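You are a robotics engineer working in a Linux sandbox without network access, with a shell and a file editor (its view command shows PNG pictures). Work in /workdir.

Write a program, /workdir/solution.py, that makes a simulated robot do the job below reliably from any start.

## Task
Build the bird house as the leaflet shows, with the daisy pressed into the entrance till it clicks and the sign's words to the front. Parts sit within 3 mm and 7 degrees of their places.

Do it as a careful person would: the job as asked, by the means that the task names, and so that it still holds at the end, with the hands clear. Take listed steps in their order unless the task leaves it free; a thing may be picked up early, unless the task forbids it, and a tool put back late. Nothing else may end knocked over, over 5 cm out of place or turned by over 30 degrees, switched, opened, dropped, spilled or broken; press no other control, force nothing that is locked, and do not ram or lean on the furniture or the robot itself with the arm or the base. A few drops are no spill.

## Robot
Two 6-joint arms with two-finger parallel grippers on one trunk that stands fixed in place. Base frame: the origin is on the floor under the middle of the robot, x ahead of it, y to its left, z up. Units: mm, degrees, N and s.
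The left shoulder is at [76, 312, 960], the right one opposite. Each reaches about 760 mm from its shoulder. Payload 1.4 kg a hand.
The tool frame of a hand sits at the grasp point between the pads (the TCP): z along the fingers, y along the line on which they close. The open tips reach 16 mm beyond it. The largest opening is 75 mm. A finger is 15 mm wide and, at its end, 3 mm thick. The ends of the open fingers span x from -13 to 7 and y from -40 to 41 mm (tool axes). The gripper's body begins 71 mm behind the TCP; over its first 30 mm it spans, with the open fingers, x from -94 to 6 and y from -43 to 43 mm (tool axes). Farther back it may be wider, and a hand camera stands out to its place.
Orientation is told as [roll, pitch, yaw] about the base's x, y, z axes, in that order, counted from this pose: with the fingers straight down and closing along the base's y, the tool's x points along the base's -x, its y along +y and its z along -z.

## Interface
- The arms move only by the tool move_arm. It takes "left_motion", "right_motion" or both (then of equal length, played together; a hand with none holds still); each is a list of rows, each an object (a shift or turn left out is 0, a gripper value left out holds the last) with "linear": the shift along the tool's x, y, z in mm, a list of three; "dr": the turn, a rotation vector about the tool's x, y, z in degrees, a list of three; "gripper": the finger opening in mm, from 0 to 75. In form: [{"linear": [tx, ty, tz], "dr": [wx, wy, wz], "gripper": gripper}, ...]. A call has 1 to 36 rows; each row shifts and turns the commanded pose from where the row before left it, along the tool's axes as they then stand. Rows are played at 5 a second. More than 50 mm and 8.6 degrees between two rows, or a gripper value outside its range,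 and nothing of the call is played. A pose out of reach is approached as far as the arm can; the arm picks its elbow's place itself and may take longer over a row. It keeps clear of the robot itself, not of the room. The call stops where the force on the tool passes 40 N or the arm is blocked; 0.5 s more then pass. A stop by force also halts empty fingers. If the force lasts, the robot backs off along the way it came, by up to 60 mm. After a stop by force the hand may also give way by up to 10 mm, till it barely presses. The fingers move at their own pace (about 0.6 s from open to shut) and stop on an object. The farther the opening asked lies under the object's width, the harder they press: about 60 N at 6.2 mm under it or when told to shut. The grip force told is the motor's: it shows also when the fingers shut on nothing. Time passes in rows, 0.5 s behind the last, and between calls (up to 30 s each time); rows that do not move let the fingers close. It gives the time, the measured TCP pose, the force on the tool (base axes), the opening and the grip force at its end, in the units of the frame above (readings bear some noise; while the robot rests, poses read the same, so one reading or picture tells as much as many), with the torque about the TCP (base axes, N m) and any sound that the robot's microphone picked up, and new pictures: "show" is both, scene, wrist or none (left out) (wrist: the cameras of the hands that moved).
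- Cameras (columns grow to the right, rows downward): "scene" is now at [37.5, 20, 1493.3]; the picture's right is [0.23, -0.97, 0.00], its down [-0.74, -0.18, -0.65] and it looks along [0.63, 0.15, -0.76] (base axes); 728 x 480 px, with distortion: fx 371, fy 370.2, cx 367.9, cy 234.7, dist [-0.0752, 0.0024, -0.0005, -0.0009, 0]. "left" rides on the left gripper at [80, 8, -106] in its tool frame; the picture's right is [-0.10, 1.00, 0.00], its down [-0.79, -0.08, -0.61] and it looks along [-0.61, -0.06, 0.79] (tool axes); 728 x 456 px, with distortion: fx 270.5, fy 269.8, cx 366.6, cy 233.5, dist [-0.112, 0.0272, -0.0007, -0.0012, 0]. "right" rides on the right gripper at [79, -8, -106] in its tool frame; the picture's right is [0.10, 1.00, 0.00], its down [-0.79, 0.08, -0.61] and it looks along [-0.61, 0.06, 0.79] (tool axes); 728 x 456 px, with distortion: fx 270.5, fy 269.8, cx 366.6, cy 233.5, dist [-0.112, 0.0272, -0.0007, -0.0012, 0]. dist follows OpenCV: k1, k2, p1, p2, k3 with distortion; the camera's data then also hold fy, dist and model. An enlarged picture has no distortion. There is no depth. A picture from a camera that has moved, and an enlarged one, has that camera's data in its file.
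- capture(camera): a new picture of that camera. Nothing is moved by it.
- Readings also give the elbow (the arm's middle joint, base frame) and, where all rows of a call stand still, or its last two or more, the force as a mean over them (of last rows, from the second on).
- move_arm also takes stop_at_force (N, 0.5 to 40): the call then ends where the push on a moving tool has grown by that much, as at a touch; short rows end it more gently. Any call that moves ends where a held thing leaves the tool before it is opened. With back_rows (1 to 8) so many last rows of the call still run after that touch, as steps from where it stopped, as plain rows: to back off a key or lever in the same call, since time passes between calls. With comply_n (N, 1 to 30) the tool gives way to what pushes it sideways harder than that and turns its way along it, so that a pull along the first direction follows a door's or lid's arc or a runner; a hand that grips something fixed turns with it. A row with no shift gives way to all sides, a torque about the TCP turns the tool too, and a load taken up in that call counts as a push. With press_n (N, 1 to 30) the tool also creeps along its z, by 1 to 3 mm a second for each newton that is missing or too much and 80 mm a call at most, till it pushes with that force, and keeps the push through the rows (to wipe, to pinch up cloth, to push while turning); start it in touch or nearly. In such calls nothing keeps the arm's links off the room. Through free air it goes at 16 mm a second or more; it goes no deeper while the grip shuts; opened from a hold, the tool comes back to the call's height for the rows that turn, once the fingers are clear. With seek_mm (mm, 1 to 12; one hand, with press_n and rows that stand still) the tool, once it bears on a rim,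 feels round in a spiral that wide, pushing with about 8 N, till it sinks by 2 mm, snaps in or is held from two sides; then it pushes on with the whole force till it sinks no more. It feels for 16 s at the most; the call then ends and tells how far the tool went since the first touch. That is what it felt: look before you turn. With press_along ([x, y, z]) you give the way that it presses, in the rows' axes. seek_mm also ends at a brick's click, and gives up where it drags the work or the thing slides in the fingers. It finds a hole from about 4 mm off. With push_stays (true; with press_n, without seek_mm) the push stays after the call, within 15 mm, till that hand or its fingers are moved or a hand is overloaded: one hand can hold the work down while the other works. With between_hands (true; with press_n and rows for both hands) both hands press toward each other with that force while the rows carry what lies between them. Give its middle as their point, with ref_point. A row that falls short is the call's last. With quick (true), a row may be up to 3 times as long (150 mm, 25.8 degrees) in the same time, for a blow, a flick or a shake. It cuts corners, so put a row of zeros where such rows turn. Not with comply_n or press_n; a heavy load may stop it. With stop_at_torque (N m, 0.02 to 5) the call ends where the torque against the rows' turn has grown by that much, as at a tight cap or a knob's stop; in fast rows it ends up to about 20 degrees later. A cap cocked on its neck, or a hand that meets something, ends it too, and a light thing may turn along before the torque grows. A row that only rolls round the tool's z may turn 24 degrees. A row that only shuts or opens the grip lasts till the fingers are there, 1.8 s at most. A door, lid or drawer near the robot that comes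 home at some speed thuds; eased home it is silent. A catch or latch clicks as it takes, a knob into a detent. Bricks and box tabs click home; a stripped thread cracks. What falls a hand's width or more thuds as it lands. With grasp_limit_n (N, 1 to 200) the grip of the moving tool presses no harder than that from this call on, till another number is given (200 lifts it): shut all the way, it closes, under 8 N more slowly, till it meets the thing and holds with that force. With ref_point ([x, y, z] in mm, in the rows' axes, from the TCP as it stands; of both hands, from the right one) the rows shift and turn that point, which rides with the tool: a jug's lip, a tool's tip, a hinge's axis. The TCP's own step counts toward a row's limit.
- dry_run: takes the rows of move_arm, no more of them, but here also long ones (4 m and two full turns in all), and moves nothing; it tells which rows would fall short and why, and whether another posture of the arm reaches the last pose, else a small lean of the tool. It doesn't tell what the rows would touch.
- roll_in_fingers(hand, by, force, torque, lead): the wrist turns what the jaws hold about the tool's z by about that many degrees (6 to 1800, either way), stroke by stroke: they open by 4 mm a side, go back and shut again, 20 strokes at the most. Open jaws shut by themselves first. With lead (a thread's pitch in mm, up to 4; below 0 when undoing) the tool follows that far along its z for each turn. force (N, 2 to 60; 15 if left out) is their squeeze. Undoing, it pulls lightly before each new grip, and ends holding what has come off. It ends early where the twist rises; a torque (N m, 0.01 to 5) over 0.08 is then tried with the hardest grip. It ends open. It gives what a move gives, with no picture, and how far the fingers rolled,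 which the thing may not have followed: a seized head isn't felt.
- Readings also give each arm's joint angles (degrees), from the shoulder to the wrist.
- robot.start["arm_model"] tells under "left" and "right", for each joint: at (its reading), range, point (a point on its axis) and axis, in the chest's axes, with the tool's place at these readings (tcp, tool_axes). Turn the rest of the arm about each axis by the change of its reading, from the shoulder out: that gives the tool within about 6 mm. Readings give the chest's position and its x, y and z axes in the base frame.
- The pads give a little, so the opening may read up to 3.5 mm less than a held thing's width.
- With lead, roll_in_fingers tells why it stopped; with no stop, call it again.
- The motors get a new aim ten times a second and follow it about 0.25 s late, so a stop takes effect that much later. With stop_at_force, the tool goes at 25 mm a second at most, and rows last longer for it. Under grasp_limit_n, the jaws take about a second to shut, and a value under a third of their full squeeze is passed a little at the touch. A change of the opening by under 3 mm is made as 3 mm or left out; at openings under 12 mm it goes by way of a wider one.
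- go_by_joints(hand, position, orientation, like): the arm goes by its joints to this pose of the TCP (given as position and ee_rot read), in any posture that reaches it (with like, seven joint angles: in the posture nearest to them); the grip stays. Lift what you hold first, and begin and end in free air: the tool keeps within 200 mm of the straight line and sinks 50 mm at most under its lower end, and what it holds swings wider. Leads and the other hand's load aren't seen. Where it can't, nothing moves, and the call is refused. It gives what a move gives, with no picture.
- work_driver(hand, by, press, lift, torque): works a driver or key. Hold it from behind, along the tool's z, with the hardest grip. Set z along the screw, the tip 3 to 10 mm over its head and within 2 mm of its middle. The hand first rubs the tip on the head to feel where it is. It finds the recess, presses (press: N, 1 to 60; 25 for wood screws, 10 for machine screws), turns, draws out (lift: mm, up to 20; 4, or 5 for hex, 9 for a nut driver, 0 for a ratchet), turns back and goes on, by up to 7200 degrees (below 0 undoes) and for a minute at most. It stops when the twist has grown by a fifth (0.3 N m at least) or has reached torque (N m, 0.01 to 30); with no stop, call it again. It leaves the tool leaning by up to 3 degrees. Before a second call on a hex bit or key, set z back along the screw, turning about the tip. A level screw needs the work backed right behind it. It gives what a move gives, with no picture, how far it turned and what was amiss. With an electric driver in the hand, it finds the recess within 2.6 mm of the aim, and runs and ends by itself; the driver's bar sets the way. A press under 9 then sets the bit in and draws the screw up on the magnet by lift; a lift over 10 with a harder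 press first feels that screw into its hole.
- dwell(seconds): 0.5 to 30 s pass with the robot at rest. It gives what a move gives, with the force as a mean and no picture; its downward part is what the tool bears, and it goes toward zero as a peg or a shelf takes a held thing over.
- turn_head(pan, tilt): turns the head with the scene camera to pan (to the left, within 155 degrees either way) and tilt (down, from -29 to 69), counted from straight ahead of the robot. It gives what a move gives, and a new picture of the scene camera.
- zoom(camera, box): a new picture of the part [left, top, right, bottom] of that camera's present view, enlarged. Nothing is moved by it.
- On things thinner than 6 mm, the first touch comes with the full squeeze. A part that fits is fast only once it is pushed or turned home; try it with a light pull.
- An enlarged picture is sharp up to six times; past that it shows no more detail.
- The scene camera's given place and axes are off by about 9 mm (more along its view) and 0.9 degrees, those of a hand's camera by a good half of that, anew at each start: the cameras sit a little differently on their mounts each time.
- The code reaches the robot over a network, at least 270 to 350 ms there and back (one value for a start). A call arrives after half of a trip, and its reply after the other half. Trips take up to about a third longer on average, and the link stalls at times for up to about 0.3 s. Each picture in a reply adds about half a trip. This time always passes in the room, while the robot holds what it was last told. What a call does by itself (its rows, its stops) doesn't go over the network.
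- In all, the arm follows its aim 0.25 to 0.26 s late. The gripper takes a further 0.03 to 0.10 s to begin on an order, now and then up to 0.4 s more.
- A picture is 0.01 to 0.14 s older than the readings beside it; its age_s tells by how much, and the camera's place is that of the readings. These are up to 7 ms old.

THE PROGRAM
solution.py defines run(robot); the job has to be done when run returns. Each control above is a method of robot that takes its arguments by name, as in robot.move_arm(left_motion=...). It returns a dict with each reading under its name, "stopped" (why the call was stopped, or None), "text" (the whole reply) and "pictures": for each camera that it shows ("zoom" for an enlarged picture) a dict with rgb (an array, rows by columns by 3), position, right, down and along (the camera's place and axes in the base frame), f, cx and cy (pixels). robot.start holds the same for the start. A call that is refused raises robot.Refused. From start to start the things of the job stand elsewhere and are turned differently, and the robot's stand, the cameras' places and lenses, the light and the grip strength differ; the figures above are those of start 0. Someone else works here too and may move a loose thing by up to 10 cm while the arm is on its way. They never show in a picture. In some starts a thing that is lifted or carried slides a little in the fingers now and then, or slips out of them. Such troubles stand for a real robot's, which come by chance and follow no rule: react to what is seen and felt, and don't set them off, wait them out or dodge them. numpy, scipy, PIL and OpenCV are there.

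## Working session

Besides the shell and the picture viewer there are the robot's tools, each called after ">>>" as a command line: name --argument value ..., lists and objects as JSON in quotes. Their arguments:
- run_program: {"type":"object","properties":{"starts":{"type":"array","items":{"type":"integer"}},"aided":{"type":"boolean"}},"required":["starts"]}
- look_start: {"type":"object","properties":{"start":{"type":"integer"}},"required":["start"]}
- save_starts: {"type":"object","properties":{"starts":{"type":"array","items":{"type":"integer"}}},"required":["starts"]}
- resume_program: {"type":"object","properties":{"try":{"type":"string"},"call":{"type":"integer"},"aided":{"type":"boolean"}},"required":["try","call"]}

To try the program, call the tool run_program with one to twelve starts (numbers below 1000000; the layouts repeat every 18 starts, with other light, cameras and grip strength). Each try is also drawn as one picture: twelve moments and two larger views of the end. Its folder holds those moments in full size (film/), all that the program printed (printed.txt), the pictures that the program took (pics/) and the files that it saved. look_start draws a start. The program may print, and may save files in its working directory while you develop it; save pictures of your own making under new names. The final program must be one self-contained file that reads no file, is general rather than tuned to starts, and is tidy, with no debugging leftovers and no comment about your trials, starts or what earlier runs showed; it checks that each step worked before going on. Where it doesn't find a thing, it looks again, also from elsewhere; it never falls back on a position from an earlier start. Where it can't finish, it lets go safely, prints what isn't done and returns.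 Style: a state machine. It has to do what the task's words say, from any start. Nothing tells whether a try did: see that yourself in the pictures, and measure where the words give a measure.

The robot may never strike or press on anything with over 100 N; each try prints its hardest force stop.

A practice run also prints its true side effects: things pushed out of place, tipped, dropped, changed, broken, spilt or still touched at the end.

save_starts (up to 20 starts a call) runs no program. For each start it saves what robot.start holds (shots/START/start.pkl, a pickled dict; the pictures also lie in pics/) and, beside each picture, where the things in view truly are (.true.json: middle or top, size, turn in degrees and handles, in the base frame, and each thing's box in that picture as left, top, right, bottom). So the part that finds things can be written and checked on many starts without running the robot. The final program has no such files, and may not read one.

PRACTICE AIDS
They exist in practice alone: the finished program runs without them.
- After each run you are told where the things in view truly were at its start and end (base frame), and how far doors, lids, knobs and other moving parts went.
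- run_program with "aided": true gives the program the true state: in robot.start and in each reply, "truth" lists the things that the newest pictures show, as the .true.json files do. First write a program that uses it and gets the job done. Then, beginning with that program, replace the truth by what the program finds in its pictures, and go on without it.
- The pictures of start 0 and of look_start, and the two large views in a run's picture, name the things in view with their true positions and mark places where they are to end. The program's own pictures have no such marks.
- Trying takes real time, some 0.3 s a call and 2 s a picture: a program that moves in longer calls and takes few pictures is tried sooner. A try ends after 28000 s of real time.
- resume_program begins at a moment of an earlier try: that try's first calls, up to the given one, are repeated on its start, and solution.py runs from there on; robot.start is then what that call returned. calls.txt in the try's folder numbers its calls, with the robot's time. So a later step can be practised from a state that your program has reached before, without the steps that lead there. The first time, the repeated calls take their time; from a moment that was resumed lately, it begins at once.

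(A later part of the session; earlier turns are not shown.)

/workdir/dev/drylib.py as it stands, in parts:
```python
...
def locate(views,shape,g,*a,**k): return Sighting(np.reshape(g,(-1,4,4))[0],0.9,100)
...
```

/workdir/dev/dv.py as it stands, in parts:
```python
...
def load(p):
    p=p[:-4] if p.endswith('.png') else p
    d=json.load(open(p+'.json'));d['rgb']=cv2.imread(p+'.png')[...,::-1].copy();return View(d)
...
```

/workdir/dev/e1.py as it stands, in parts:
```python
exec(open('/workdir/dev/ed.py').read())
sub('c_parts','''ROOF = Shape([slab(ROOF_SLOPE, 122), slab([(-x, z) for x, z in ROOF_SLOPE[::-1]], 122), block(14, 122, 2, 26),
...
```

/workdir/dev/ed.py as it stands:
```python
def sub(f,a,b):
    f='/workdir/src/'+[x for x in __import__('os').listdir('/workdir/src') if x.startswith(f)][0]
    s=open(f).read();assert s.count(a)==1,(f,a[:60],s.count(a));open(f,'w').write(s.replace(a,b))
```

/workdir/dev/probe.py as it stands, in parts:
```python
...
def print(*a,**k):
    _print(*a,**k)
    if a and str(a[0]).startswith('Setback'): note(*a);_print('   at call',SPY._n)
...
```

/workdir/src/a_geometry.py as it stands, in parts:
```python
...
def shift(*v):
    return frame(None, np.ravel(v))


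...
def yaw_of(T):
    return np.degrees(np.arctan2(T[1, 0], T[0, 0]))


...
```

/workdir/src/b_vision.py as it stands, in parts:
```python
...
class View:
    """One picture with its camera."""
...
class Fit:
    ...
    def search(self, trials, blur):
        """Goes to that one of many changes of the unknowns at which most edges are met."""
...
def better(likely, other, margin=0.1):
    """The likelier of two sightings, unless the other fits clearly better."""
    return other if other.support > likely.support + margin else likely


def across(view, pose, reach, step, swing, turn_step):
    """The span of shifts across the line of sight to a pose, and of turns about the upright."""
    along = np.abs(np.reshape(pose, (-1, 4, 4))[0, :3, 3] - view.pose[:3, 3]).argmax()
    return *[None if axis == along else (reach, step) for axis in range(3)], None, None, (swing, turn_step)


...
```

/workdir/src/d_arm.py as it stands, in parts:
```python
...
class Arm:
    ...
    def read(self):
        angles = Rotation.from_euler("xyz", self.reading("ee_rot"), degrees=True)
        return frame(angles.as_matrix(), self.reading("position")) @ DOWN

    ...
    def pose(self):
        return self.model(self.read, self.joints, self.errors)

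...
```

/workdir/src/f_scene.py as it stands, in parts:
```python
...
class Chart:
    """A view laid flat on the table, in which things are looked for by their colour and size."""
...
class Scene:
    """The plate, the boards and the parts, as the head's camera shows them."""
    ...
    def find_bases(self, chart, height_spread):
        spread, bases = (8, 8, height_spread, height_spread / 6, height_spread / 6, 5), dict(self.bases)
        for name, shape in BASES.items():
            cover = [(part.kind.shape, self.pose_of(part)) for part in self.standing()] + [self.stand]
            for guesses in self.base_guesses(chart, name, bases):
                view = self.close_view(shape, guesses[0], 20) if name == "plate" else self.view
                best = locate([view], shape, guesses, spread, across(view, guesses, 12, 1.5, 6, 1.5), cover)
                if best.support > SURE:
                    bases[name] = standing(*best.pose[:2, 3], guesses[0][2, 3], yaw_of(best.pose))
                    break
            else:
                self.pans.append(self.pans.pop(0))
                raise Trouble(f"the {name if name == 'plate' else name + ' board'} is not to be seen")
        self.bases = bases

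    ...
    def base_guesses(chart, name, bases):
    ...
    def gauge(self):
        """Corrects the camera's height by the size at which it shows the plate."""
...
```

```bash
cd /workdir && grep -E "^[0-9]+ (right|left|plate) " runs/038_start150/vision.txt | cut -c1-130 | awk '$2=="right"' | head -50; python - <<'P'
import json,glob
for f in glob.glob('shots/6/pics/*scene*.true.json'):
    d=json.load(open(f))
    for t in (d if isinstance(d,list) else d.get('things',d)):
        print(t if isinstance(t,str) else {k:t[k] for k in t if k in('name','middle','top','turn')})
P
```

```text
5 right sup=0.52 n=213 d=[ -4.45 -10.63   3.66   0.46  -0.62   0.33] at=[ 319.4 -304.5  759.7] yaw=-89.7 up=1.00
64 right sup=0.64 n=170 d=[ 2.7  -4.18  2.7  -0.43 -0.6  -0.17] at=[ 327.1 -306.9  752.7] yaw=-90.6 up=1.00
64 right sup=0.65 n=170 d=[-0.04 -0.03 -0.12  0.02  0.01 -0.02] at=[ 327.1 -306.9  752.6] yaw=-90.6 up=1.00
66 right sup=0.73 n=176 d=[ 4.88  1.75 -0.97 -0.39 -0.1  -0.16] at=[ 319.  -309.1  755. ] yaw=-90.5 up=1.00
66 right sup=0.71 n=176 d=[ 0.22 -0.1  -0.76  0.   -0.23  0.06] at=[ 318.9 -309.4  754.3] yaw=-90.5 up=1.00
69 right sup=0.60 n=201 d=[-0.43  0.28  0.01 -0.   -0.   -0.19] at=[ 317.6 -303.8  756. ] yaw=-90.6 up=1.00
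119 right sup=0.60 n=201 d=[-0.06  0.01  0.01 -0.   -0.    0.07] at=[ 317.6 -303.8  756. ] yaw=-90.5 up=1.00
167 right sup=0.59 n=201 d=[ 0.05  0.04  0.01 -0.   -0.    0.01] at=[ 317.6 -303.8  756. ] yaw=-90.5 up=1.00
253 right sup=0.59 n=201 d=[-0.08 -0.06  0.01 -0.   -0.    0.01] at=[ 317.6 -303.7  756. ] yaw=-90.5 up=1.00
314 right sup=0.61 n=201 d=[ 0.08  0.06  0.01 -0.   -0.   -0.02] at=[ 317.6 -303.8  756. ] yaw=-90.5 up=1.00
382 right sup=0.61 n=201 d=[-0.03 -0.02  0.01 -0.   -0.    0.02] at=[ 317.6 -303.8  756. ] yaw=-90.5 up=1.00
451 right sup=0.61 n=201 d=[ 0.04  0.03  0.01 -0.   -0.   -0.  ] at=[ 317.6 -303.8  756. ] yaw=-90.5 up=1.00
519 right sup=0.60 n=201 d=[-0.01 -0.05  0.01 -0.   -0.   -0.02] at=[ 317.6 -303.8  756. ] yaw=-90.5 up=1.00
592 right sup=0.61 n=201 d=[ 0.01  0.06  0.01 -0.   -0.    0.02] at=[ 317.6 -303.8  756. ] yaw=-90.5 up=1.00
667 right sup=0.59 n=201 d=[-0.06  0.04  0.01 -0.   -0.    0.  ] at=[ 317.7 -303.7  756. ] yaw=-90.5 up=1.00
697 right sup=0.45 n=111 d=[-2.55  0.86 -0.17 -0.22  0.11 -0.02] at=[ 318.6 -301.2  755.8] yaw=-90.5 up=1.00
697 right sup=0.57 n=113 d=[-2.48 -5.99 -1.27 -0.37 -0.11  0.02] at=[ 311.7 -301.2  754.7] yaw=-90.5 up=1.00
697 right sup=0.60 n=113 d=[-2.52 -6.48 -1.03 -0.47 -0.28  0.04] at=[ 311.2 -301.2  755. ] yaw=-90.4 up=1.00
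697 right sup=0.60 n=111 d=[-0.01 -0.06  0.04 -0.01 -0.02  0.  ] at=[ 311.2 -301.2  755. ] yaw=-90.4 up=1.00
697 right sup=0.62 n=113 d=[-0.01 -0.07  0.1  -0.02  0.   -0.01] at=[ 311.1 -301.2  755.1] yaw=-90.4 up=1.00
759 right sup=0.71 n=190 d=[-1.69 16.51  0.01  0.    0.    1.51] at=[ 334.2 -302.2  756. ] yaw=-89.0 up=1.00
767 right sup=0.28 n=112 d=[ 1.37 -0.43 -0.43 -0.06 -0.07  0.05] at=[ 333.8 -303.6  755.6] yaw=-88.9 up=1.00
767 right sup=0.49 n=106 d=[ 1.94 -7.55  1.29 -0.15 -0.49  0.16] at=[ 326.7 -304.3  757.3] yaw=-88.8 up=1.00
767 right sup=0.67 n=113 d=[-0.58 -9.68 -2.71 -0.5  -0.25 -0.06] at=[ 324.5 -301.8  753.3] yaw=-89.0 up=1.00
767 right sup=0.68 n=113 d=[-0.03 -0.   -0.09 -0.02 -0.03  0.  ] at=[ 324.5 -301.8  753.2] yaw=-89.0 up=1.00
767 right sup=0.68 n=113 d=[ 0.02  0.    0.06  0.01  0.02 -0.  ] at=[ 324.5 -301.8  753.3] yaw=-89.0 up=1.00
799 right sup=0.80 n=163 d=[ 0.07  0.66 -0.   -0.    0.   -0.07] at=[ 334.9 -302.3  756. ] yaw=-89.0 up=1.00
802 right sup=0.81 n=54 d=[-1.39 -2.43 -1.87  0.15 -0.25  0.07] at=[ 332.4 -300.9  754.1] yaw=-89.0 up=1.00
802 right sup=0.81 n=54 d=[-1.39 -2.43 -1.87  0.15 -0.25  0.07] at=[ 332.4 -300.9  754.1] yaw=-89.0 up=1.00
834 right sup=0.76 n=178 d=[ 0.09  0.26 -0.   -0.    0.   -0.12] at=[ 335.1 -302.3  756. ] yaw=-89.2 up=1.00
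873 right sup=0.76 n=178 d=[ 0.    0.03 -0.   -0.    0.    0.  ] at=[ 335.2 -302.3  756. ] yaw=-89.2 up=1.00
876 right sup=0.48 n=115 d=[-0.22 -3.35 -1.6  -0.25  0.27  0.15] at=[ 331.8 -302.2  754.4] yaw=-89.0 up=1.00
876 right sup=0.78 n=118 d=[-0.22 -9.32 -2.26 -0.7   0.11  0.23] at=[ 325.8 -302.3  753.7] yaw=-88.9 up=1.00
907 right sup=0.79 n=194 d=[ 0.07 -0.14 -0.   -0.    0.    0.01] at=[ 335.  -302.4  756. ] yaw=-89.1 up=1.00
910 right sup=0.83 n=52 d=[ 4.01 -2.75 -0.17  0.09 -0.29  0.43] at=[ 332.3 -306.5  755.8] yaw=-88.7 up=1.00
910 right sup=0.83 n=52 d=[ 3.96 -2.81 -0.2   0.09 -0.3   0.43] at=[ 332.3 -306.4  755.8] yaw=-88.7 up=1.00
941 right sup=0.78 n=200 d=[-0.09 -0.02 -0.01 -0.    0.    0.04] at=[ 335.  -302.3  756. ] yaw=-89.1 up=1.00
962 right sup=0.78 n=200 d=[ 0.01 -0.01 -0.01 -0.    0.    0.  ] at=[ 335.  -302.3  756. ] yaw=-89.1 up=1.00
965 right sup=0.51 n=33 d=[ 3.34  2.08  0.71  0.14  0.32 -0.4 ] at=[ 337.1 -305.7  756.7] yaw=-89.5 up=1.00
965 right sup=0.58 n=38 d=[ 3.6  -3.07 -0.82 -0.12  0.05 -0.33] at=[ 332.  -306.   755.2] yaw=-89.4 up=1.00
965 right sup=0.85 n=40 d=[ 3.85 -2.03 -3.06 -0.65 -0.92 -0.2 ] at=[ 333.  -306.2  752.9] yaw=-89.3 up=1.00
965 right sup=0.87 n=39 d=[ 0.24  0.02 -0.46  0.24  0.14  0.16] at=[ 333.  -306.5  752.5] yaw=-89.1 up=1.00
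1010 right sup=0.81 n=213 d=[-0.01 -0.11 -0.   -0.    0.    0.02] at=[ 334.9 -302.3  756. ] yaw=-89.1 up=1.00
{'name': 'lawn plate'}
{'name': 'corner post'}
{'name': 'corner post'}
{'name': 'corner post'}
{'name': 'corner post'}
{'name': 'side wall'}
{'name': 'side wall'}
{'name': 'plain gable'}
{'name': 'entrance gable'}
{'name': 'pitched roof'}
{'name': 'picket fence'}
{'name': 'picket fence'}
{'name': 'garden sign'}
{'name': 'wooden bird'}
{'name': 'daisy ring'}
{'name': 'roof board'}
```

```bash
cd /workdir && cat src/b_vision.py; cat dev/rp.py
```

```text
# ---------------------------------------------------------------- pictures and fitting shapes to them

# Turns the logarithms of red, green and blue into brightness and two colour contrasts, alike in any light.
TONES = np.float32([(1 / 3, 1 / 3, 1 / 3), (-2, 2, 0), (0.6, 0.6, -1.2)]).T


class View:
    """One picture with its camera."""

    def __init__(self, picture):
        self.rgb = np.asarray(picture["rgb"])
        self.height, self.width = self.rgb.shape[:2]
        axes = np.array([picture["right"], picture["down"], picture["along"]]).T
        self.told = np.array(picture["position"])
        self.pose = frame(Rotation.from_matrix(axes).as_matrix(), self.told)
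        self.focal = np.array([picture["f"], picture.get("fy", picture["f"])])
        self.centre = np.array([picture["cx"], picture["cy"]])
        self.dist = np.array(picture.get("dist", [0.0] * 5), float)
        self.layers = {}

    def pixels(self, points):
        """Where points, given in the camera's axes, show."""
        depth = np.maximum(points[..., 2], 1.0)
        x, y = (points[..., 0] / depth).clip(-2.5, 2.5), (points[..., 1] / depth).clip(-2.5, 2.5)
        k1, k2, p1, p2, k3 = self.dist
        r2 = x * x + y * y
        gain = 1 + r2 * (k1 + r2 * (k2 + r2 * k3))
        u = x * gain + 2 * p1 * x * y + p2 * (r2 + 2 * x * x)
        v = y * gain + 2 * p2 * x * y + p1 * (r2 + 2 * y * y)
        return np.stack([u, v], -1) * self.focal + self.centre

    def project(self, points):
        return self.pixels(apply(inv(self.pose), points))

    def rays(self, pixels):
        """The lines of sight through pixels, in the base frame."""
        p = (np.asarray(pixels, float).reshape(-1, 1, 2) - self.centre) / self.focal
        p = cv2.undistortPoints(p, np.eye(3), self.dist)[:, 0]
        return unit(np.c_[p, np.ones(len(p))]) @ self.pose[:3, :3].T

    def on_level(self, pixels, z):
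        rays, eye = self.rays(pixels), self.pose[:3, 3]
        return eye + rays * ((z - eye[2]) / rays[:, 2])[:, None]

    def inside(self, pixels, margin=3):
        return ((pixels > margin) & (pixels < (self.width - 1 - margin, self.height - 1 - margin))).all(-1)

    def soft(self, blur):
        if blur not in self.layers:
            self.layers[blur] = cv2.GaussianBlur(self.rgb.astype(np.float32), (0, 0), blur) + 25
        return self.layers[blur]

    def sample(self, image, pixels):
        shape = pixels.shape[:-1]
        flat = pixels.reshape(-1, 2).astype(np.float32)
        flat = np.pad(flat, ((0, -len(flat) % 512), (0, 0))).reshape(-1, 512, 2)
        values = cv2.remap(image, flat, None, cv2.INTER_LINEAR, borderMode=cv2.BORDER_REPLICATE)
        return values.reshape(-1, *image.shape[2:])[:int(np.prod(shape))].reshape(*shape, *image.shape[2:])


class Outline:
    """The edge points of a shape that a view shows, with the way in which they move in it."""

    def __init__(self, view, shape, pose, cover=(), only=None):
        self.view = view
        local = inv(view.pose) @ pose
        eye = inv(local)[:3, 3]
        sight = unit(eye - shape.points)
        facing = (shape.normals * sight[:, None]).sum(2)
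        keep = (facing.max(1) > 0.02) & ~(shape.rounded & (facing.min(1) > 0))
        rim = np.cross(sight, shape.along)
        keep &= norm(rim) > 0.15
        seen = apply(local, shape.points)
        keep &= view.inside(view.pixels(seen)) & (seen[:, 2] > 20)
        if only is not None:
            keep &= only(shape.points)
        index = np.flatnonzero(keep)
        lifted = shape.points[index] + 0.12 * shape.normals[index].sum(1) + 0.3 * sight[index]
        shown = ~shape.hides(np.eye(4), eye, lifted)
        lifted = apply(pose, lifted)
        for other, other_pose in cover:
            shown &= ~other.hides(other_pose, view.pose[:3, 3], lifted)
        index = index[shown]
        rim = unit(rim) * np.sign((rim * shape.normals.sum(1)).sum(1, keepdims=True))
        self.points = (shape.cores + shape.fillet * rim)[index]
        self.share, self.along = shape.share[index], shape.along[index]
        self.place(pose)

    def place(self, pose):
        local = inv(self.view.pose) @ pose
        self.pixels = self.view.pixels(apply(local, self.points))
        self.tangent = unit(self.view.pixels(apply(local, self.points + 0.2 * self.along)) - self.pixels)
        self.normal = self.tangent[:, ::-1] * (1, -1)
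        self.local = local

    def moves(self, pose):
        """How far each point moves across its edge when the shape goes to another pose."""
        pixels = self.view.pixels(apply(inv(self.view.pose) @ pose, self.points))
        return ((pixels - self.pixels) * self.normal).sum(1)

    def profile(self, reach, blur, step=1.0):
        """The strength of an edge at each distance across each point."""
        steps = np.arange(-round(reach / step) - 1, round(reach / step) + 2) * step
        across = self.pixels[:, None] + steps[:, None] * self.normal[:, None]
        image = self.view.soft(blur)
        rgb = sum(self.view.sample(image, across + k * blur * self.tangent[:, None]) for k in (-2, 0, 2)) / 3
        level = rgb.mean(1, keepdims=True) if reach < 16 else rgb[:, 1:-1]
        strength = norm((rgb[:, 2:] - rgb[:, :-2]) / level @ TONES) / (2 * step) * np.hypot(blur, 0.9) * 2.5
        return steps[1:-1], strength * self.view.inside(across[:, 1:-1], 1)

    def match(self, reach, blur):
        """For each point the distance to the likeliest edge, and how clear that edge is (0 to 1)."""
        step = max(0.5, blur / 2)
        steps, strength = self.profile(reach + step, blur, step)
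        left, mid, right = strength[:, :-2], strength[:, 1:-1], strength[:, 2:]
        clear = mid ** 2 / (mid ** 2 + FAINT_EDGE ** 2)
        merit = ((mid >= left) & (mid > right)) * clear * mid ** 0.25 * np.exp(-(steps[1:-1] / reach) ** 2)
        rows, best = np.arange(len(mid)), merit.argmax(1)
        left, mid, right = left[rows, best], mid[rows, best], right[rows, best]
        fine = (0.5 * (left - right) / np.minimum(left - 2 * mid + right, -1e-9)).clip(-1, 1)
        return steps[1:-1][best] + fine * step, clear[rows, best] * (merit[rows, best] > 0)


FAINT_EDGE = 0.07


class Fit:
    """Fits unknowns so that shapes meet the edges in pictures.

    Each item is (view, shape, a function from the unknowns to the shape's pose, what may cover it, which points
    count). The spread tells how far each unknown may lie from zero.
    """

    def __init__(self, items, spread):
        self.items = [tuple(item) + ((), None)[len(item) - 3:] for item in items]
        self.spread = np.array(spread, float)
        self.value = np.zeros(len(self.spread))
        self.support, self.shown, self.merit = 0.0, 0.0, -1.0

    def outlines(self):
        found = [(Outline(view, shape, pose(self.value), cover, only), pose)
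                 for view, shape, pose, cover, only in self.items]
        return [(outline, pose) for outline, pose in found if len(outline.points)]

    def slopes(self, outlines):
        steps = np.diag(np.minimum(self.spread, 1.0) * 0.02)
        return np.concatenate([np.array([outline.moves(pose(self.value + step)) / step.sum() for step in steps]).T
                               for outline, pose in outlines])

    def search(self, trials, blur):
        """Goes to that one of many changes of the unknowns at which most edges are met."""
        outlines = self.outlines()
        if not outlines:
            return self
        pick = slice(None, None, 1 + sum(len(o.points) for o, _ in outlines) // 500)
        moves = np.float32(self.slopes(outlines)[pick]) @ np.float32(trials).T / (blur / 2)
        reach = min(int(np.abs(moves).max()) + 1, 300)
        strength = np.concatenate([o.profile(reach * blur / 2, blur, blur / 2)[1] for o, _ in outlines])[pick]
        share = np.concatenate([o.share for o, _ in outlines])[pick]
        clear = strength / (strength + 3 * FAINT_EDGE)
        clear = (clear - cv2.blur(clear, (21, 1))) * share[:, None]
        columns = (moves + reach + 0.5).astype(int).clip(0, 2 * reach)
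        merit = np.take_along_axis(clear, columns, 1).sum(0) / share.sum()
        merit -= 0.002 * (((self.value + trials) / self.spread) ** 2).sum(1)
        self.value, self.merit = self.value + trials[merit.argmax()], merit.max()
        return self

    def refine(self, reaches=(8, 5, 3, 2, 2)):
        for reach in reaches:
            outlines = self.outlines()
            if not outlines:
                self.support, self.shown = 0.0, 0.0
                return self
            blur = 0.8 if reach < 4 else 1.4 if reach < 10 else 2.4
            gap, clear = np.concatenate([o.match(reach, blur) for o, _ in outlines], 1)
            share = np.concatenate([o.share for o, _ in outlines])
            slopes = self.slopes(outlines)
            change = np.zeros(len(self.value))
            for scale in reach * np.array([1.0, 0.6, 0.4, 0.3, 0.3]):
                rest = gap - slopes @ change
                weight = share * clear / (1 + (rest / scale) ** 2) ** 2 / (2 * scale) ** 2
                normal = slopes.T @ (slopes * weight[:, None]) + np.diag(self.spread ** -2)
                change = np.linalg.solve(normal, slopes.T @ (weight * gap) - self.value / self.spread ** 2)
            self.value = self.value + change
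            met = share * clear * (np.abs(gap - slopes @ change) < 1.0)
            self.support, self.shown = met.sum() / max(share.sum(), 20), share.sum()
        return self


def grid(*axes):
    """All combinations of values; each axis is (half its range, its step), or None for zero alone."""
    ranges = [[0.0] if axis is None else np.arange(-round(axis[0] / axis[1]), round(axis[0] / axis[1]) + 1) * axis[1]
              for axis in axes]
    return np.stack(np.meshgrid(*ranges, indexing="ij"), -1).reshape(-1, len(axes))


Sighting = collections.namedtuple("Sighting", "pose support shown")


def locate(views, shape, guesses, spread, span=None, cover=(), axes=None):
    """Fits a shape near a guessed pose, or near the best of several.

    It shifts and turns in the given axes, or else about its middle. The span is the grid that is searched in the
    first view; further views add detail.
    """
    def begin(guess):
        pivot = shift(apply(guess, shape.middle)) if axes is None else axes
        local = inv(pivot) @ guess
        fit = Fit([(views[0], shape, lambda v: pivot @ nudge(v) @ local, cover)], spread)
        return fit.search(trials, 2.0) if span else fit

    def finish(fit):
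        fit.refine((10, 7, 5, 3, 2) if span else (5, 3, 2))
        fit.items = [(view, *fit.items[0][1:]) for view in views]
        fit.refine((5, 3, 2, 2) if len(views) > 1 else (2,))
        return Sighting(fit.items[0][2](fit.value), fit.support, fit.shown)

    trials = grid(*span) if span else None
    fits = sorted(map(begin, np.reshape(guesses, (-1, 4, 4))), key=lambda fit: -fit.merit)
    return max(map(finish, fits[:4]), key=lambda seen: seen.support)


def better(likely, other, margin=0.1):
    """The likelier of two sightings, unless the other fits clearly better."""
    return other if other.support > likely.support + margin else likely


def across(view, pose, reach, step, swing, turn_step):
    """The span of shifts across the line of sight to a pose, and of turns about the upright."""
    along = np.abs(np.reshape(pose, (-1, 4, 4))[0, :3, 3] - view.pose[:3, 3]).argmax()
    return *[None if axis == along else (reach, step) for axis in range(3)], None, None, (swing, turn_step)


def locate_widely(view, shape, pose, doubt, cover):
    """Fits a plate or a board that may be 40 mm and 6 degrees from the pose, times the doubt."""
    spread = np.array((20, 20, 12, 4, 4, 5)) * doubt
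    guesses = [shift(step * doubt) @ pose for step in grid((28, 28), (28, 28), (12, 12))]
    seen = locate([view], shape, guesses, spread, across(view, pose, *np.array((14, 2, 6, 2)) * doubt), cover)
    if seen.support > 0.8:
        return seen
    guesses = [seen.pose @ nudge(step * doubt) for step in grid(None, None, (6, 6), (3, 3), (3, 3), None)]
    return better(seen, locate([view], shape, guesses, spread / 2, across(view, pose, 6, 1, 3, 1), cover), 0)
# replay harness: job states with the recorded pictures and readings
exec(open('/workdir/dev/dv.py').read());exec(open('/workdir/dev/probe.py').read().split('_locate=')[0]);exec(open('/workdir/dev/st.py').read())
class Rec:
    def __init__(s,run):
        s.run=run;s.S,s.PL=states(run);s.lines={}
        s.notes={};n=0
        for l in open(f'/workdir/runs/{run}/spy.txt'):
            if l.startswith('#'): s.notes.setdefault(n,[]).append(l[1:].strip())
            else: n=int(l.split()[0]);s.lines[n]=l
        fs=sorted(glob.glob(f'/workdir/runs/{run}/pics/*.png'),key=lambda p:int(p.split('/')[-1].split('_')[0]));fs=[f for f in fs if '/000_' not in f]
        ns=[n for n,l in s.lines.items() if l.split()[1] in ('capture','zoom','turn_head')]
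        s.files=dict(zip(ns,fs[len(fs)-len(ns):]));s.keys=list(s.S)
    def job(s,key,n=None):
        j=state(s.S,key);link=type('L',(),{})();link.latest={}
        for o in (j,j.scene,*j.hands): o.link=link
        s.at(j,key[0] if n is None else n);return j
    def at(s,j,n):
        for h in j.hands:
            ps=[p for p in s.PL if p[1]==h.name and p[0]<=n]
            if not ps:
                if f'{h.name}_position' not in j.link.latest:
                    T=h.chain.forward(h.parking)[0][0]
                    j.link.latest.update({f'{h.name}_position':T[:3,3],f'{h.name}_ee_rot':Rotation.from_matrix((T@DOWN)[:3,:3]).as_euler('xyz',degrees=True),f'{h.name}_joint angles':np.insert(h.parking[0],2,0),f'{h.name}_finger_gap':75})
                continue
            p=ps[-1];gap=float(re.search(r'gap=([\d.]+)',s.lines[p[0]]).group(1))
            j.link.latest.update({f'{h.name}_position':p[3][:3,3],f'{h.name}_ee_rot':Rotation.from_matrix((p[3]@DOWN)[:3,:3]).as_euler('xyz',degrees=True),f'{h.name}_joint angles':np.insert(p[4],2,0),f'{h.name}_finger_gap':gap})
    def view(s,hand,n):
        v=load(s.files[n]);v.pose=hand.pose@hand.mount;v.call=n;return v
    def places(s):
        """(job, hand, views, call) of every look at a held part and its place"""
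        for k,key in enumerate(s.keys):
            if key[1] in('carry','insert'):
                end=s.keys[k+1][0] if k+1<len(s.keys) else 10**6
                ns=[n for n in range(key[0]+1,min(end,max(s.lines))+1) if n in s.files and n+1 in s.files and n-1 not in s.files]
                if ns: j=s.job(key)
                for n in ns:
                    s.at(j,n);h=j.plan.arm
                    yield j,h,[s.view(h,n),s.view(h,n+1)],n+1
RUNS=['028_start21','028_start25','028_start4','028_start44','028_start6','029_start11','029_start12','029_start21','029_start25','029_start4','029_start5']
def inspections(R):
    """(job before the survey with its new bases, the house's view, call)"""
    L=pickle.load(open(f'/workdir/runs/{R.run}/log.pkl','rb'))
    for k,key in enumerate(R.keys[:-1]):
        if key[1]=='survey' and R.keys[k+1][1]=='choose':
            j=R.job(key);after=state(R.S,R.keys[k+1])
            if not any(p.step is not None for p in j.scene.parts): continue
            j.scene.bases=after.scene.bases
            for p,q in zip(j.scene.parts,after.scene.parts):
                if p.step is None: p.pose,p.step,p.seat=q.pose,q.step,q.seat
            es=[e for e in L if key[0]<e[0]<=R.keys[k+1][0] and e[6] is not None]
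            if es:
                v=load(R.files[es[0][2][0][0]]);v.pose=es[0][2][0][1];yield j,v,es[0][0]
```

```bash
cd /workdir && for r in runs/03[468]_*; do python - $r <<'P'
import sys,re
r=sys.argv[1];L=[l for l in open(r+'/vision.txt')]
def at(l): return [float(x) for x in re.search(r'at=\[(.*?)\]',l).group(1).split()]
out=r[5:]
for nm in('left','right'):
    ls=[l for l in L if l.split()[1]==nm and abs(at(l)[2]-756)<0.05 and abs(float(re.search(r'd=\[(.*?)\]',l).group(1).split()[2]))<0.3]
    f=[l for l in L if l.split()[1]==nm][0]
    out+=f"  {nm} first {f.split()[2]} then {ls[0].split()[2]} last {ls[-1].split()[2]} d={at(ls[-1])[0]-at(ls[0])[0]:.1f},{at(ls[-1])[1]-at(ls[0])[1]:.1f}"
print(out)
P
done; cat dev/show.py | head -30
```

```text
034_start112  left first sup=0.65 then sup=0.77 last sup=0.83 d=-0.1,0.1  right first sup=0.71 then sup=0.80 last sup=0.79 d=0.3,-0.2
034_start113  left first sup=0.67 then sup=0.76 last sup=0.85 d=-0.4,0.0  right first sup=0.64 then sup=0.80 last sup=0.84 d=-0.2,0.0
034_start114  left first sup=0.66 then sup=0.86 last sup=0.84 d=4.3,-1.5  right first sup=0.64 then sup=0.72 last sup=0.80 d=0.1,-0.3
034_start115  left first sup=0.64 then sup=0.71 last sup=0.83 d=-0.3,0.0  right first sup=0.73 then sup=0.81 last sup=0.81 d=-0.1,-0.1
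034_start117  left first sup=0.63 then sup=0.72 last sup=0.88 d=-0.6,1.1  right first sup=0.63 then sup=0.73 last sup=0.77 d=-0.5,-0.2
034_start118  left first sup=0.64 then sup=0.74 last sup=0.86 d=-0.7,0.0  right first sup=0.66 then sup=0.73 last sup=0.77 d=-0.3,0.1
034_start120  left first sup=0.67 then sup=0.79 last sup=0.85 d=-0.1,0.0  right first sup=0.73 then sup=0.81 last sup=0.83 d=-0.1,0.0
034_start122  left first sup=0.68 then sup=0.77 last sup=0.89 d=-0.6,-0.1  right first sup=0.72 then sup=0.80 last sup=0.84 d=-0.1,-0.1
034_start123  left first sup=0.66 then sup=0.78 last sup=0.86 d=-0.4,0.0  right first sup=0.67 then sup=0.74 last sup=0.82 d=-2.0,-0.4
034_start124  left first sup=0.65 then sup=0.76 last sup=0.84 d=-0.5,0.1  right first sup=0.65 then sup=0.71 last sup=0.78 d=-0.2,0.1
034_start125  left first sup=0.64 then sup=0.75 last sup=0.85 d=-0.3,0.0  right first sup=0.70 then sup=0.79 last sup=0.81 d=0.3,-0.2
034_start126  left first sup=0.63 then sup=0.73 last sup=0.84 d=-0.8,0.0  right first sup=0.56 then sup=0.66 last sup=0.77 d=-0.1,0.1
036_start127  left first sup=0.69 then sup=0.77 last sup=0.85 d=-0.5,-0.1  right first sup=0.68 then sup=0.76 last sup=0.81 d=-0.3,-0.2
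036_start128  left first sup=0.63 then sup=0.76 last sup=0.84 d=5.1,-1.4  right first sup=0.68 then sup=0.74 last sup=0.80 d=-1.0,0.2
036_start129  left first sup=0.68 then sup=0.76 last sup=0.84 d=-0.3,-0.1  right first sup=0.70 then sup=0.75 last sup=0.83 d=-0.2,-0.2
036_start130  left first sup=0.69 then sup=0.77 last sup=0.83 d=0.0,0.0  right first sup=0.76 then sup=0.82 last sup=0.84 d=0.2,-0.2
036_start131  left first sup=0.66 then sup=0.75 last sup=0.86 d=-0.8,-0.1  right first sup=0.61 then sup=0.72 last sup=0.82 d=-0.5,0.1
036_start132  left first sup=0.66 then sup=0.78 last sup=0.83 d=-0.2,0.0  right first sup=0.63 then sup=0.76 last sup=0.84 d=0.0,0.7
036_start133  left first sup=0.66 then sup=0.74 last sup=0.86 d=-0.6,0.0  right first sup=0.70 then sup=0.80 last sup=0.80 d=-0.7,0.1
036_start134  left first sup=0.65 then sup=0.76 last sup=0.89 d=-1.1,-0.1  right first sup=0.71 then sup=0.82 last sup=0.83 d=-2.6,0.2
036_start135  left first sup=0.65 then sup=0.72 last sup=0.85 d=-0.2,0.3  right first sup=0.74 then sup=0.77 last sup=0.81 d=0.0,0.0
036_start139  left first sup=0.68 then sup=0.78 last sup=0.82 d=-0.2,0.1  right first sup=0.70 then sup=0.80 last sup=0.81 d=-0.1,-0.1
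036_start141  left first sup=0.67 then sup=0.76 last sup=0.83 d=-0.4,0.0  right first sup=0.64 then sup=0.76 last sup=0.80 d=-0.4,-0.1
036_start142  left first sup=0.69 then sup=0.79 last sup=0.88 d=-0.4,0.3  right first sup=0.70 then sup=0.74 last sup=0.80 d=0.0,-0.1
038_start143  left first sup=0.65 then sup=0.78 last sup=0.85 d=-0.1,0.2  right first sup=0.73 then sup=0.79 last sup=0.82 d=0.1,-0.1
038_start144  left first sup=0.66 then sup=0.75 last sup=0.83 d=-0.4,0.0  right first sup=0.60 then sup=0.69 last sup=0.79 d=-0.5,0.0
038_start145  left first sup=0.67 then sup=0.74 last sup=0.85 d=-0.4,0.0  right first sup=0.68 then sup=0.77 last sup=0.81 d=-0.4,0.1
038_start146  left first sup=0.60 then sup=0.71 last sup=0.88 d=-0.8,-0.1  right first sup=0.67 then sup=0.75 last sup=0.84 d=-0.7,-0.1
038_start147  left first sup=0.62 then sup=0.73 last sup=0.81 d=-0.1,0.0  right first sup=0.62 then sup=0.70 last sup=0.78 d=0.1,-0.3
038_start148  left first sup=0.68 then sup=0.79 last sup=0.88 d=-0.5,-0.1  right first sup=0.74 then sup=0.83 last sup=0.78 d=0.1,-0.1
038_start149  left first sup=0.69 then sup=0.77 last sup=0.84 d=-0.5,0.0  right first sup=0.65 then sup=0.73 last sup=0.85 d=-0.2,0.0
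038_start150  left first sup=0.65 then sup=0.74 last sup=0.81 d=0.2,0.1  right first sup=0.52 then sup=0.60 last sup=0.81 d=17.3,1.5
038_start151  left first sup=0.67 then sup=0.79 last sup=0.87 d=-0.7,-0.1  right first sup=0.71 then sup=0.77 last sup=0.87 d=-0.4,0.0
038_start152  left first sup=0.63 then sup=0.74 last sup=0.89 d=-0.7,-0.1  right first sup=0.69 then sup=0.75 last sup=0.83 d=-0.4,0.2
038_start153  left first sup=0.69 then sup=0.77 last sup=0.86 d=-0.3,0.3  right first sup=0.70 then sup=0.79 last sup=0.82 d=-0.4,0.0
038_start154  left first sup=0.68 then sup=0.76 last sup=0.87 d=-0.7,-0.1  right first sup=0.68 then sup=0.76 last sup=0.83 d=-0.4,-0.1
# usage: show.py run call [call...] : pictures used in the fits logged at these calls, with fitted outlines
exec(open('/workdir/dev/dv.py').read())
SH={k.name:k.shape for k in (A_POST,A_WALL,A_GABLE,AN_ENTRANCE,A_DAISY,A_SIGN,A_FENCE,A_ROOF,A_BIRD)};SH.update(BASES)
def pic(run,n):
    fs=sorted(glob.glob(f'/workdir/runs/{run}/pics/*.png'),key=lambda p:int(p.split('/')[-1].split('_')[0]));fs=[f for f in fs if '/000_' not in f]
    ns=[int(l.split()[0]) for l in open(f'/workdir/runs/{run}/spy.txt') if l.split()[1] in ('capture','zoom','turn_head')]
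    return load(fs[len(fs)-len(ns)+ns.index(n)])
def show(run,calls,overlay=True,s=1):
    L=pickle.load(open(f'/workdir/runs/{run}/log.pkl','rb'));ims=[]
    for c in calls:
        es=[e for e in L if any(n==c for n,_ in e[2])]
        v=pic(run,c)
        im=cv2.resize(v.rgb[...,::-1],None,fx=s,fy=s,interpolation=cv2.INTER_CUBIC)
        if es and overlay:
            v.pose=[p for n,p in es[0][2] if n==c][0]
            things=[(SH[e[1]],e[4]) for e in es if e[1] in SH]
            for k,t in enumerate(things): draw(v,[t],[o for o in things if o[0] is not t[0]],s,im,[(0,0,255),(255,0,0),(0,255,255),(255,0,255)][k%4])
        cv2.putText(im,str(c),(5,20),0,.7,(255,255,255),2);ims.append(im)
    return ims
if __name__=='__main__':
    a=sys.argv[1:];raw='raw' in a;a=[x for x in a if x!='raw']
    ims=show(a[0],[int(x) for x in a[1:]],not raw);sheet(ims,2 if len(ims)>1 else 1,size=(728,456))
```

```bash
cd /workdir && python dev/show.py 038_start150 68 758 && cat dev/dv.py | head -60; cat dev/off.py | head -40
```

```text
import sys,glob,json,pickle,time
for f in sorted(glob.glob('/workdir/src/*.py')):
    exec(compile(open(f).read(),f,'exec'))
np.set_printoptions(precision=2,suppress=True,linewidth=170)
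def load(p):
    p=p[:-4] if p.endswith('.png') else p
    d=json.load(open(p+'.json'));d['rgb']=cv2.imread(p+'.png')[...,::-1].copy();return View(d)
def draw(view,things,cover=(),s=1,im=None,color=(0,0,255)):
    if im is None: im=cv2.resize(view.rgb[...,::-1],None,fx=s,fy=s,interpolation=cv2.INTER_CUBIC)
    for sh,T in things:
        o=Outline(view,sh,T,cover)
        for p in o.pixels:
            q=(p+.5)*s-.5
            cv2.circle(im,(int(q[0]*16),int(q[1]*16)),10,color,-1,cv2.LINE_AA,4)
    return im
def sheet(ims,cols=2,name='v',size=None):
    size=size or ims[0].shape[1::-1]
    ims=[cv2.resize(i,size,interpolation=cv2.INTER_AREA) for i in ims]
    ims+=[np.zeros_like(ims[0])]*(-len(ims)%cols)
    cv2.imwrite(f'/workdir/dev/{name}.png',np.vstack([np.hstack(ims[i:i+cols]) for i in range(0,len(ims),cols)]))
def start(i): return pickle.load(open(f'/workdir/shots/{i}/start.pkl','rb'))
def truth(i):
    out={}
    for cam in ('scene','left','right'):
        for th in json.load(open(f'/workdir/shots/{i}/pics/000_{cam}.true.json'))['things']:
            if th['centre'] not in [t['centre'] for t in out.get(th['name'],[])]: out.setdefault(th['name'],[]).append(th)
    return out
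def asview(d):
    v=View.__new__(View);v.__dict__.update(d);return v
exec(open('/workdir/dev/dv.py').read())
class FR:
    def __init__(s,i): s.start=start(i)
KN={'corner post':A_POST,'side wall':A_WALL,'plain gable':A_GABLE,'entrance gable':AN_ENTRANCE,'daisy ring':A_DAISY,'garden sign':A_SIGN,'picket fence':A_FENCE,'pitched roof':A_ROOF,'wooden bird':A_BIRD}
def true_pose(t):
    k=KN[t['name']]
    if k is A_BIRD and t['tilt']>60: return standing(*t['centre'],t['yaw'])@turn(X*90)@shift(0.9,0,-11)
    T=standing(t['centre'][0],t['centre'][1],t['foot_top_z'][0]-k.shape.points[:,2].min(),t['yaw'])
    return T@shift(.9,0,0) if k is A_BIRD else T
def layout(i):
    T=truth(i);parts=[(KN[n],true_pose(t)) for n in KN for t in T.get(n,[])]
    t=T['lawn plate'][0];P=standing(*t['centre'][:2],766,t['yaw'])
    g=[p for k,p in parts if k is AN_ENTRANCE][0];BL=standing(g[0,3],g[1,3],756,yaw_of(g))@shift(-65,-90,0)
    s=[p for k,p in parts if k is A_SIGN]
    if s: BR=standing(s[0][0,3],s[0][1,3],756,yaw_of(s[0]))@shift(-95,30,0)
    else: BR=shift(0,-590,0)@BL
    for side,B in (('left',BL),('right',BR)):
        for k,p,_ in HOLDERS[side]:
            Q=B@shift(p)
            if k is not A_BIRD and not any(norm(q[:2,3]-Q[:2,3])<20 for _,q in parts): parts.append((k,Q))
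    return P,BL,BR,parts
def arms(i):
    l=Link(FR(i));return {h:Arm(l,h) for h in ('left','right')}

def sim(i,P2,only=None):
    P,BL,BR,parts=layout(i);A=arms(i);mid=(BL[:3,3]+BR[:3,3])/2
    fixed=[TABLE,(STAND,np.eye(4))]+[(SCENERY,shift(mid[0],mid[1],0)),(BOARDS['left'],BL),(BOARDS['right'],BR),(PLATE,P2)];done=[];out=[]
    for k,slot,_ in STEPS:
        c=[n for n,(kk,_) in enumerate(parts) if kk is k]
        if not c: out.append((k.name,None));done.append((k.solid,P2@slot));continue
        c.sort(key=lambda n:abs(parts[n][1][1,3]))
        if only is None or k in only:
            pl=[]
            for n in c[:2]:
                room=Room(fixed+done+[(kk.solid,q) for m,(kk,q) in enumerate(parts) if m!=n])
                p=direct_plan(sorted(A.values(),key=lambda a:norm(a.shoulder-parts[n][1][:3,3])),k,parts[n][1],Z*RISE,P2@slot,room)
                if p: pl.append((p.cost,n,p))
                if p and p.cost<3: break
            out.append((k.name,min(pl)[2] if pl else False));c=[min(pl)[1]] if pl else c
        parts.pop(c[0])
```

View /workdir/dev/v.png

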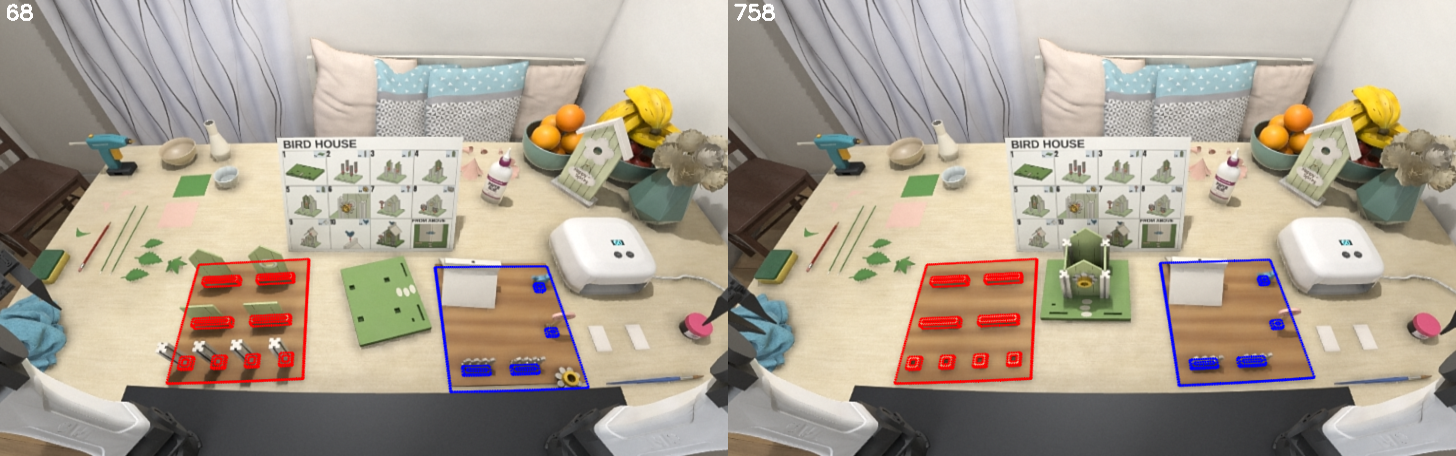

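```bash
cd /workdir && cat > /tmp/e.py <<'P'
exec(open('/workdir/dev/ed.py').read())
sub('f_scene','''                best = locate([view], shape, guesses, spread, across(view, guesses, 12, 1.5, 6, 1.5), cover)
''','''                best = locate([view], shape, guesses, spread, across(view, guesses, 12, 1.5, 6, 1.5), cover)
                if best.support < 0.7:
                    beside = [shift(16 * way) @ best.pose for way in (X, -X, Y, -Y)]
                    best = better(best, locate([view], shape, beside, spread, across(view, beside, 7.5, 1.5, 3, 1.5),
                                               cover), 0.02)
''')
P
python /tmp/e.py; cat > dev/t70.py <<'P'
exec(open('/workdir/dev/dv.py').read())
import re
class L:
    def __init__(s,files): s.files=files;s.n=0
    def call(s,*a,**k):
        d=json.load(open(s.files[0][:-4]+'.json'));d['rgb']=cv2.imread(s.files[0])[...,::-1].copy();return {'pictures':{'scene':d}}
    def enlarge(s,*a): s.n+=1;return load(s.files[s.n])
for r in sys.argv[1:]:
    fs=sorted(glob.glob(f'{r}/pics/*.png'),key=lambda p:int(p.split('/')[-1].split('_')[0]));fs=[f for f in fs if '/000_' not in f]
    sc=Scene(L(fs));sc.view=View(sc.link.call()['pictures']['scene']);sc.gauge();t=time.time()
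    sc.find_bases(Chart(sc.view),6.0);t=time.time()-t
    V=open(r+'/vision.txt').read().split('\n');out=r
    for nm in ('left','right'):
        f=[l for l in V if l.split()[1:2]==[nm]][0];at=np.array(re.search(r'at=\[(.*?)\]',f).group(1).split(),float)
        out+=f' {nm} {(sc.bases[nm][:2,3]-at[:2]).round(1)}'
    print(out,f'{t:.1f}s',flush=True)
P
OMP_NUM_THREADS=1 python -W ignore dev/t70.py runs/038_start150 runs/034_start114 runs/036_start128 runs/034_start126 runs/038_start14[3-9] runs/036_start13*; cat /tmp/a0 /tmp/a1 | cut -c1-230
```

```text
runs/038_start150 left [0. 0.] right [-1.7  0.4] 2.0s
runs/034_start114 left [-0. -0.] right [ 0. -0.] 2.4s
runs/036_start128 left [-1.  -0.8] right [-0. -0.] 1.6s
runs/034_start126 left [-0. -0.] right [-1.6  0.8] 1.9s
runs/038_start143 left [-0. -0.] right [0. 0.] 1.8s
runs/038_start144 left [-0. -0.] right [ 0. -0.] 1.7s
runs/038_start145 left [ 0. -0.] right [-0.  0.] 2.1s
runs/038_start146 left [-0. -0.] right [ 0. -0.] 1.6s
runs/038_start147 left [ 0. -0.] right [-0.  0.] 1.4s
runs/038_start148 left [0. 0.] right [ 0. -0.] 1.5s
runs/038_start149 left [0. 0.] right [-1.1  0.2] 2.4s
runs/036_start130 left [-0. -0.] right [-0. -0.] 1.4s
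runs/036_start131 left [ 0. -0.] right [-0.  0.] 2.4s
runs/036_start132 left [-0.5 -0.5] right [-0.  0.] 2.4s
runs/036_start133 left [0. 0.] right [-0. -0.] 1.6s
runs/036_start134 left [-0.  0.] right [ 0. -0.] 2.0s
runs/036_start135 left [0. 0.] right [0. 0.] 1.9s
runs/036_start139 left [ 0. -0.] right [-0. -0.] 1.4s
19 1 44s calls=298 rows=2620 built=14 pos:L20/20 pos:R20/30(turn>430,30,-90) pos:L20/30 pos:L20/20 pos:L20/30 sid:L71/40 sid:L71/40 pla:L71/40 ent:L71/30 dai:R30/-20 ent:L4/70 sig:R6/20 fen:R5/40 fen:L64/40 fen:R5/30 roo:R14/30 bi
21 3 38s calls=280 rows=2509 built=14 pos:L20/20 pos:R20/30(turn>430,30,-90) pos:R20/40 pos:L20/20 pos:L20/20 sid:L4/30 sid:L71/25 pla:L71/40 ent:L71/30 dai:R30/-20 ent:L4/70 sig:R6/20 fen:R5/30 fen:R64/40 fen:R5/30 roo:R14/30 bir
23 5 41s calls=259 rows=2229 built=14 pos:L20/20 pos:L20/30(turn>430,67,-90) pos:L20/30 pos:L20/20 pos:L20/30 sid:L71/40 sid:L71/40 pla:L71/40 ent:L71/30 dai:R30/-10 ent:L4/70 sig:R48/50 fen:L64/35 fen:R5/40 roo:R14/40 bir:R53/40 
18 0 22s calls=262 rows=2317 built=14 pos:L20/30 pos:L20/30(turn>430,30,-91) pos:L20/30 pos:L20/20 pos:L20/30 sid:L71/45 sid:L71/45 pla:L71/40 ent:L71/30 dai:R30/-10 ent:L4/70 sig:R48/50 fen:L64/40 fen:R64/35 roo:R14/40 bir:R53/40
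20 2 42s calls=272 rows=2349 built=14 pos:L20/30 pos:R20/50(turn>451,77,-90) pos:L20/40 pos:L20/30 pos:L20/30 sid:L71/45 sid:L71/50 pla:L71/40 ent:L71/40 dai:R30/-10 ent:L4/70 sig:R48/50 fen:R64/40 fen:R64/40 roo:R14/50 bir:R14/40
22 4 51s calls=282 rows=2486 built=14 pos:L20/20 pos:L20/30(turn>430,30,-88) pos:R20/50 pos:L20/20 pos:L20/30 sid:L71/35 sid:L71/30 pla:L71/40 ent:L71/30 dai:R30/-20 ent:L4/70 sig:R48/50 fen:R5/30 fen:R64/40 fen:R5/30 roo:R14/40 b
```

```bash
cd /workdir; cat > dev/t71.py <<'P'
exec(open('/workdir/dev/t70.py').read().split('for r in sys')[0])
for r in sys.argv[1:]:
    fs=sorted(glob.glob(f'{r}/pics/*.png'),key=lambda p:int(p.split('/')[-1].split('_')[0]));fs=[f for f in fs if '/000_' not in f]
    sc=Scene(L(fs));sc.view=View(sc.link.call()['pictures']['scene']);sc.gauge();t=time.time()
    sc.find_bases(Chart(sc.view),6.0);view=sc.view
    for nm in('right',):
      for hs in (6,.3):
        spread=(8,8,hs,hs/6,hs/6,5)
        for dx in(-16,0,8,16,24):
            g=shift(dx,0,0)@sc.bases[nm]
            s=locate([view],BASES[nm],g,spread,across(view,g,4.5,1.5,3,1.5),[sc.stand]);print(r,nm,hs,dx,s.pose[:3,3],round(yaw_of(s.pose),1),round(s.support,2),round(s.shown))
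      for g in Scene.base_guesses(Chart(view),nm,{'plate':sc.bases['plate']}): print(g[0][:3,3],yaw_of(g[0]))
P
OMP_NUM_THREADS=1 python -W ignore dev/t71.py runs/038_start150 runs/036_start132
```

```text
runs/038_start150 right 6 -16 [ 295.38 -304.68  759.14] -89.7 0.34 185
runs/038_start150 right 6 0 [ 317.41 -303.75  761.7 ] -90.4 0.6 213
runs/038_start150 right 6 8 [ 327.97 -304.62  759.61] -90.2 0.68 213
runs/038_start150 right 6 16 [ 328.84 -304.7   759.46] -90.5 0.63 213
runs/038_start150 right 6 24 [ 339.4  -304.24  760.6 ] -90.2 0.49 213
runs/038_start150 right 0.3 -16 [ 295.77 -305.41  756.01] -89.4 0.32 185
runs/038_start150 right 0.3 0 [ 318.91 -305.02  756.02] -90.1 0.5 213
runs/038_start150 right 0.3 8 [ 329.05 -305.8   756.03] -89.9 0.64 213
runs/038_start150 right 0.3 16 [ 331.12 -305.94  756.01] -91.0 0.57 213
runs/038_start150 right 0.3 24 [ 342.79 -304.83  756.  ] -90.2 0.4 213
[ 330. -309.  756.] -90.0
[ 333. -354.  756.] -90.0
runs/036_start132 right 6 -16 [ 350.05 -281.27  752.42] -89.6 0.59 213
runs/036_start132 right 6 0 [ 360.08 -281.2   752.74] -89.7 0.64 213
runs/036_start132 right 6 8 [ 361.84 -281.47  751.8 ] -89.9 0.63 213
runs/036_start132 right 6 16 [ 374.85 -281.26  753.13] -89.9 0.51 213
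runs/036_start132 right 6 24 [ 380.17 -281.43  752.36] -89.7 0.46 213
runs/036_start132 right 0.3 -16 [ 349.3  -280.69  755.99] -89.6 0.52 213
runs/036_start132 right 0.3 0 [ 359.11 -280.06  755.97] -89.9 0.6 213
runs/036_start132 right 0.3 8 [ 361.38 -280.42  755.97] -89.7 0.57 213
runs/036_start132 right 0.3 16 [ 373.62 -280.98  755.99] -90.0 0.44 213
runs/036_start132 right 0.3 24 [ 379.45 -280.8   755.99] -89.7 0.42 213
[ 360. -282.  756.] -90.0
[ 315. -279.  756.] -90.0
```

```bash
cd /workdir && cat > /tmp/e.py <<'P'
exec(open('/workdir/dev/ed.py').read())
sub('f_scene','''                best = locate([view], shape, guesses, spread, across(view, guesses, 12, 1.5, 6, 1.5), cover)
                if best.support < 0.7:
                    beside = [shift(16 * way) @ best.pose for way in (X, -X, Y, -Y)]
                    best = better(best, locate([view], shape, beside, spread, across(view, beside, 7.5, 1.5, 3, 1.5),
                                               cover), 0.02)
''','''                best = locate([view], shape, guesses, spread, across(view, guesses, 12, 1.5, 6, 1.5), cover)
                if best.support < 0.7:
                    beside = [shift(11 * way) @ best.pose for way in (X, -X, Y, -Y)]
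                    best = better(best, locate([view], shape, beside, spread, across(view, beside, 6, 1.5, 3, 1.5),
                                               cover), 0.03)
''')
P
python /tmp/e.py; OMP_NUM_THREADS=1 python -W ignore dev/t70.py runs/038_start15* runs/034_start1* runs/036_start12* runs/038_start14[3-9] runs/036_start13* | cut -c6- | paste - -
```

```text
038_start150 left [0. 0.] right [8.6 0. ] 1.7s	038_start151 left [-0. -0.] right [0. 0.] 1.5s
038_start152 left [0. 0.] right [0. 0.] 1.7s	038_start153 left [0. 0.] right [0. 0.] 1.1s
038_start154 left [-0.  0.] right [0. 0.] 1.4s	034_start112 left [-0. -0.] right [0. 0.] 1.7s
034_start113 left [-0.  0.] right [-0. -0.] 1.6s	034_start114 left [-0. -0.] right [ 0. -0.] 1.7s
034_start115 left [-0. -0.] right [0. 0.] 1.3s	034_start117 left [-0.  0.] right [ 0. -0.] 2.0s
034_start118 left [0. 0.] right [-0. -0.] 2.0s	034_start120 left [ 0. -0.] right [0. 0.] 1.7s
034_start122 left [-0. -0.] right [0. 0.] 1.7s	034_start123 left [-0. -0.] right [0. 0.] 1.6s
034_start124 left [0. 0.] right [-0. -0.] 2.3s	034_start125 left [ 0. -0.] right [0. 0.] 1.6s
034_start126 left [-0. -0.] right [0. 0.] 2.1s	036_start127 left [-0.  0.] right [-0. -0.] 2.2s
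036_start128 left [-0. -0.] right [-0. -0.] 2.1s	036_start129 left [0. 0.] right [0. 0.] 1.3s
038_start143 left [-0. -0.] right [0. 0.] 1.8s	038_start144 left [-0. -0.] right [ 0.8 -0.3] 1.9s
038_start145 left [ 0. -0.] right [-0.  0.] 2.0s	038_start146 left [-0. -0.] right [ 0. -0.] 1.9s
038_start147 left [ 0. -0.] right [-0.  0.] 1.2s	038_start148 left [0. 0.] right [ 0. -0.] 1.0s
038_start149 left [0. 0.] right [ 0. -0.] 1.2s	036_start130 left [-0. -0.] right [-0. -0.] 1.0s
036_start131 left [ 0. -0.] right [-0.  0.] 2.2s	036_start132 left [0. 0.] right [-0.  0.] 1.2s
036_start133 left [0. 0.] right [-0. -0.] 1.9s	036_start134 left [-0.  0.] right [ 0. -0.] 1.0s
036_start135 left [0. 0.] right [0. 0.] 1.0s	036_start139 left [ 0. -0.] right [-0. -0.] 1.0s
```

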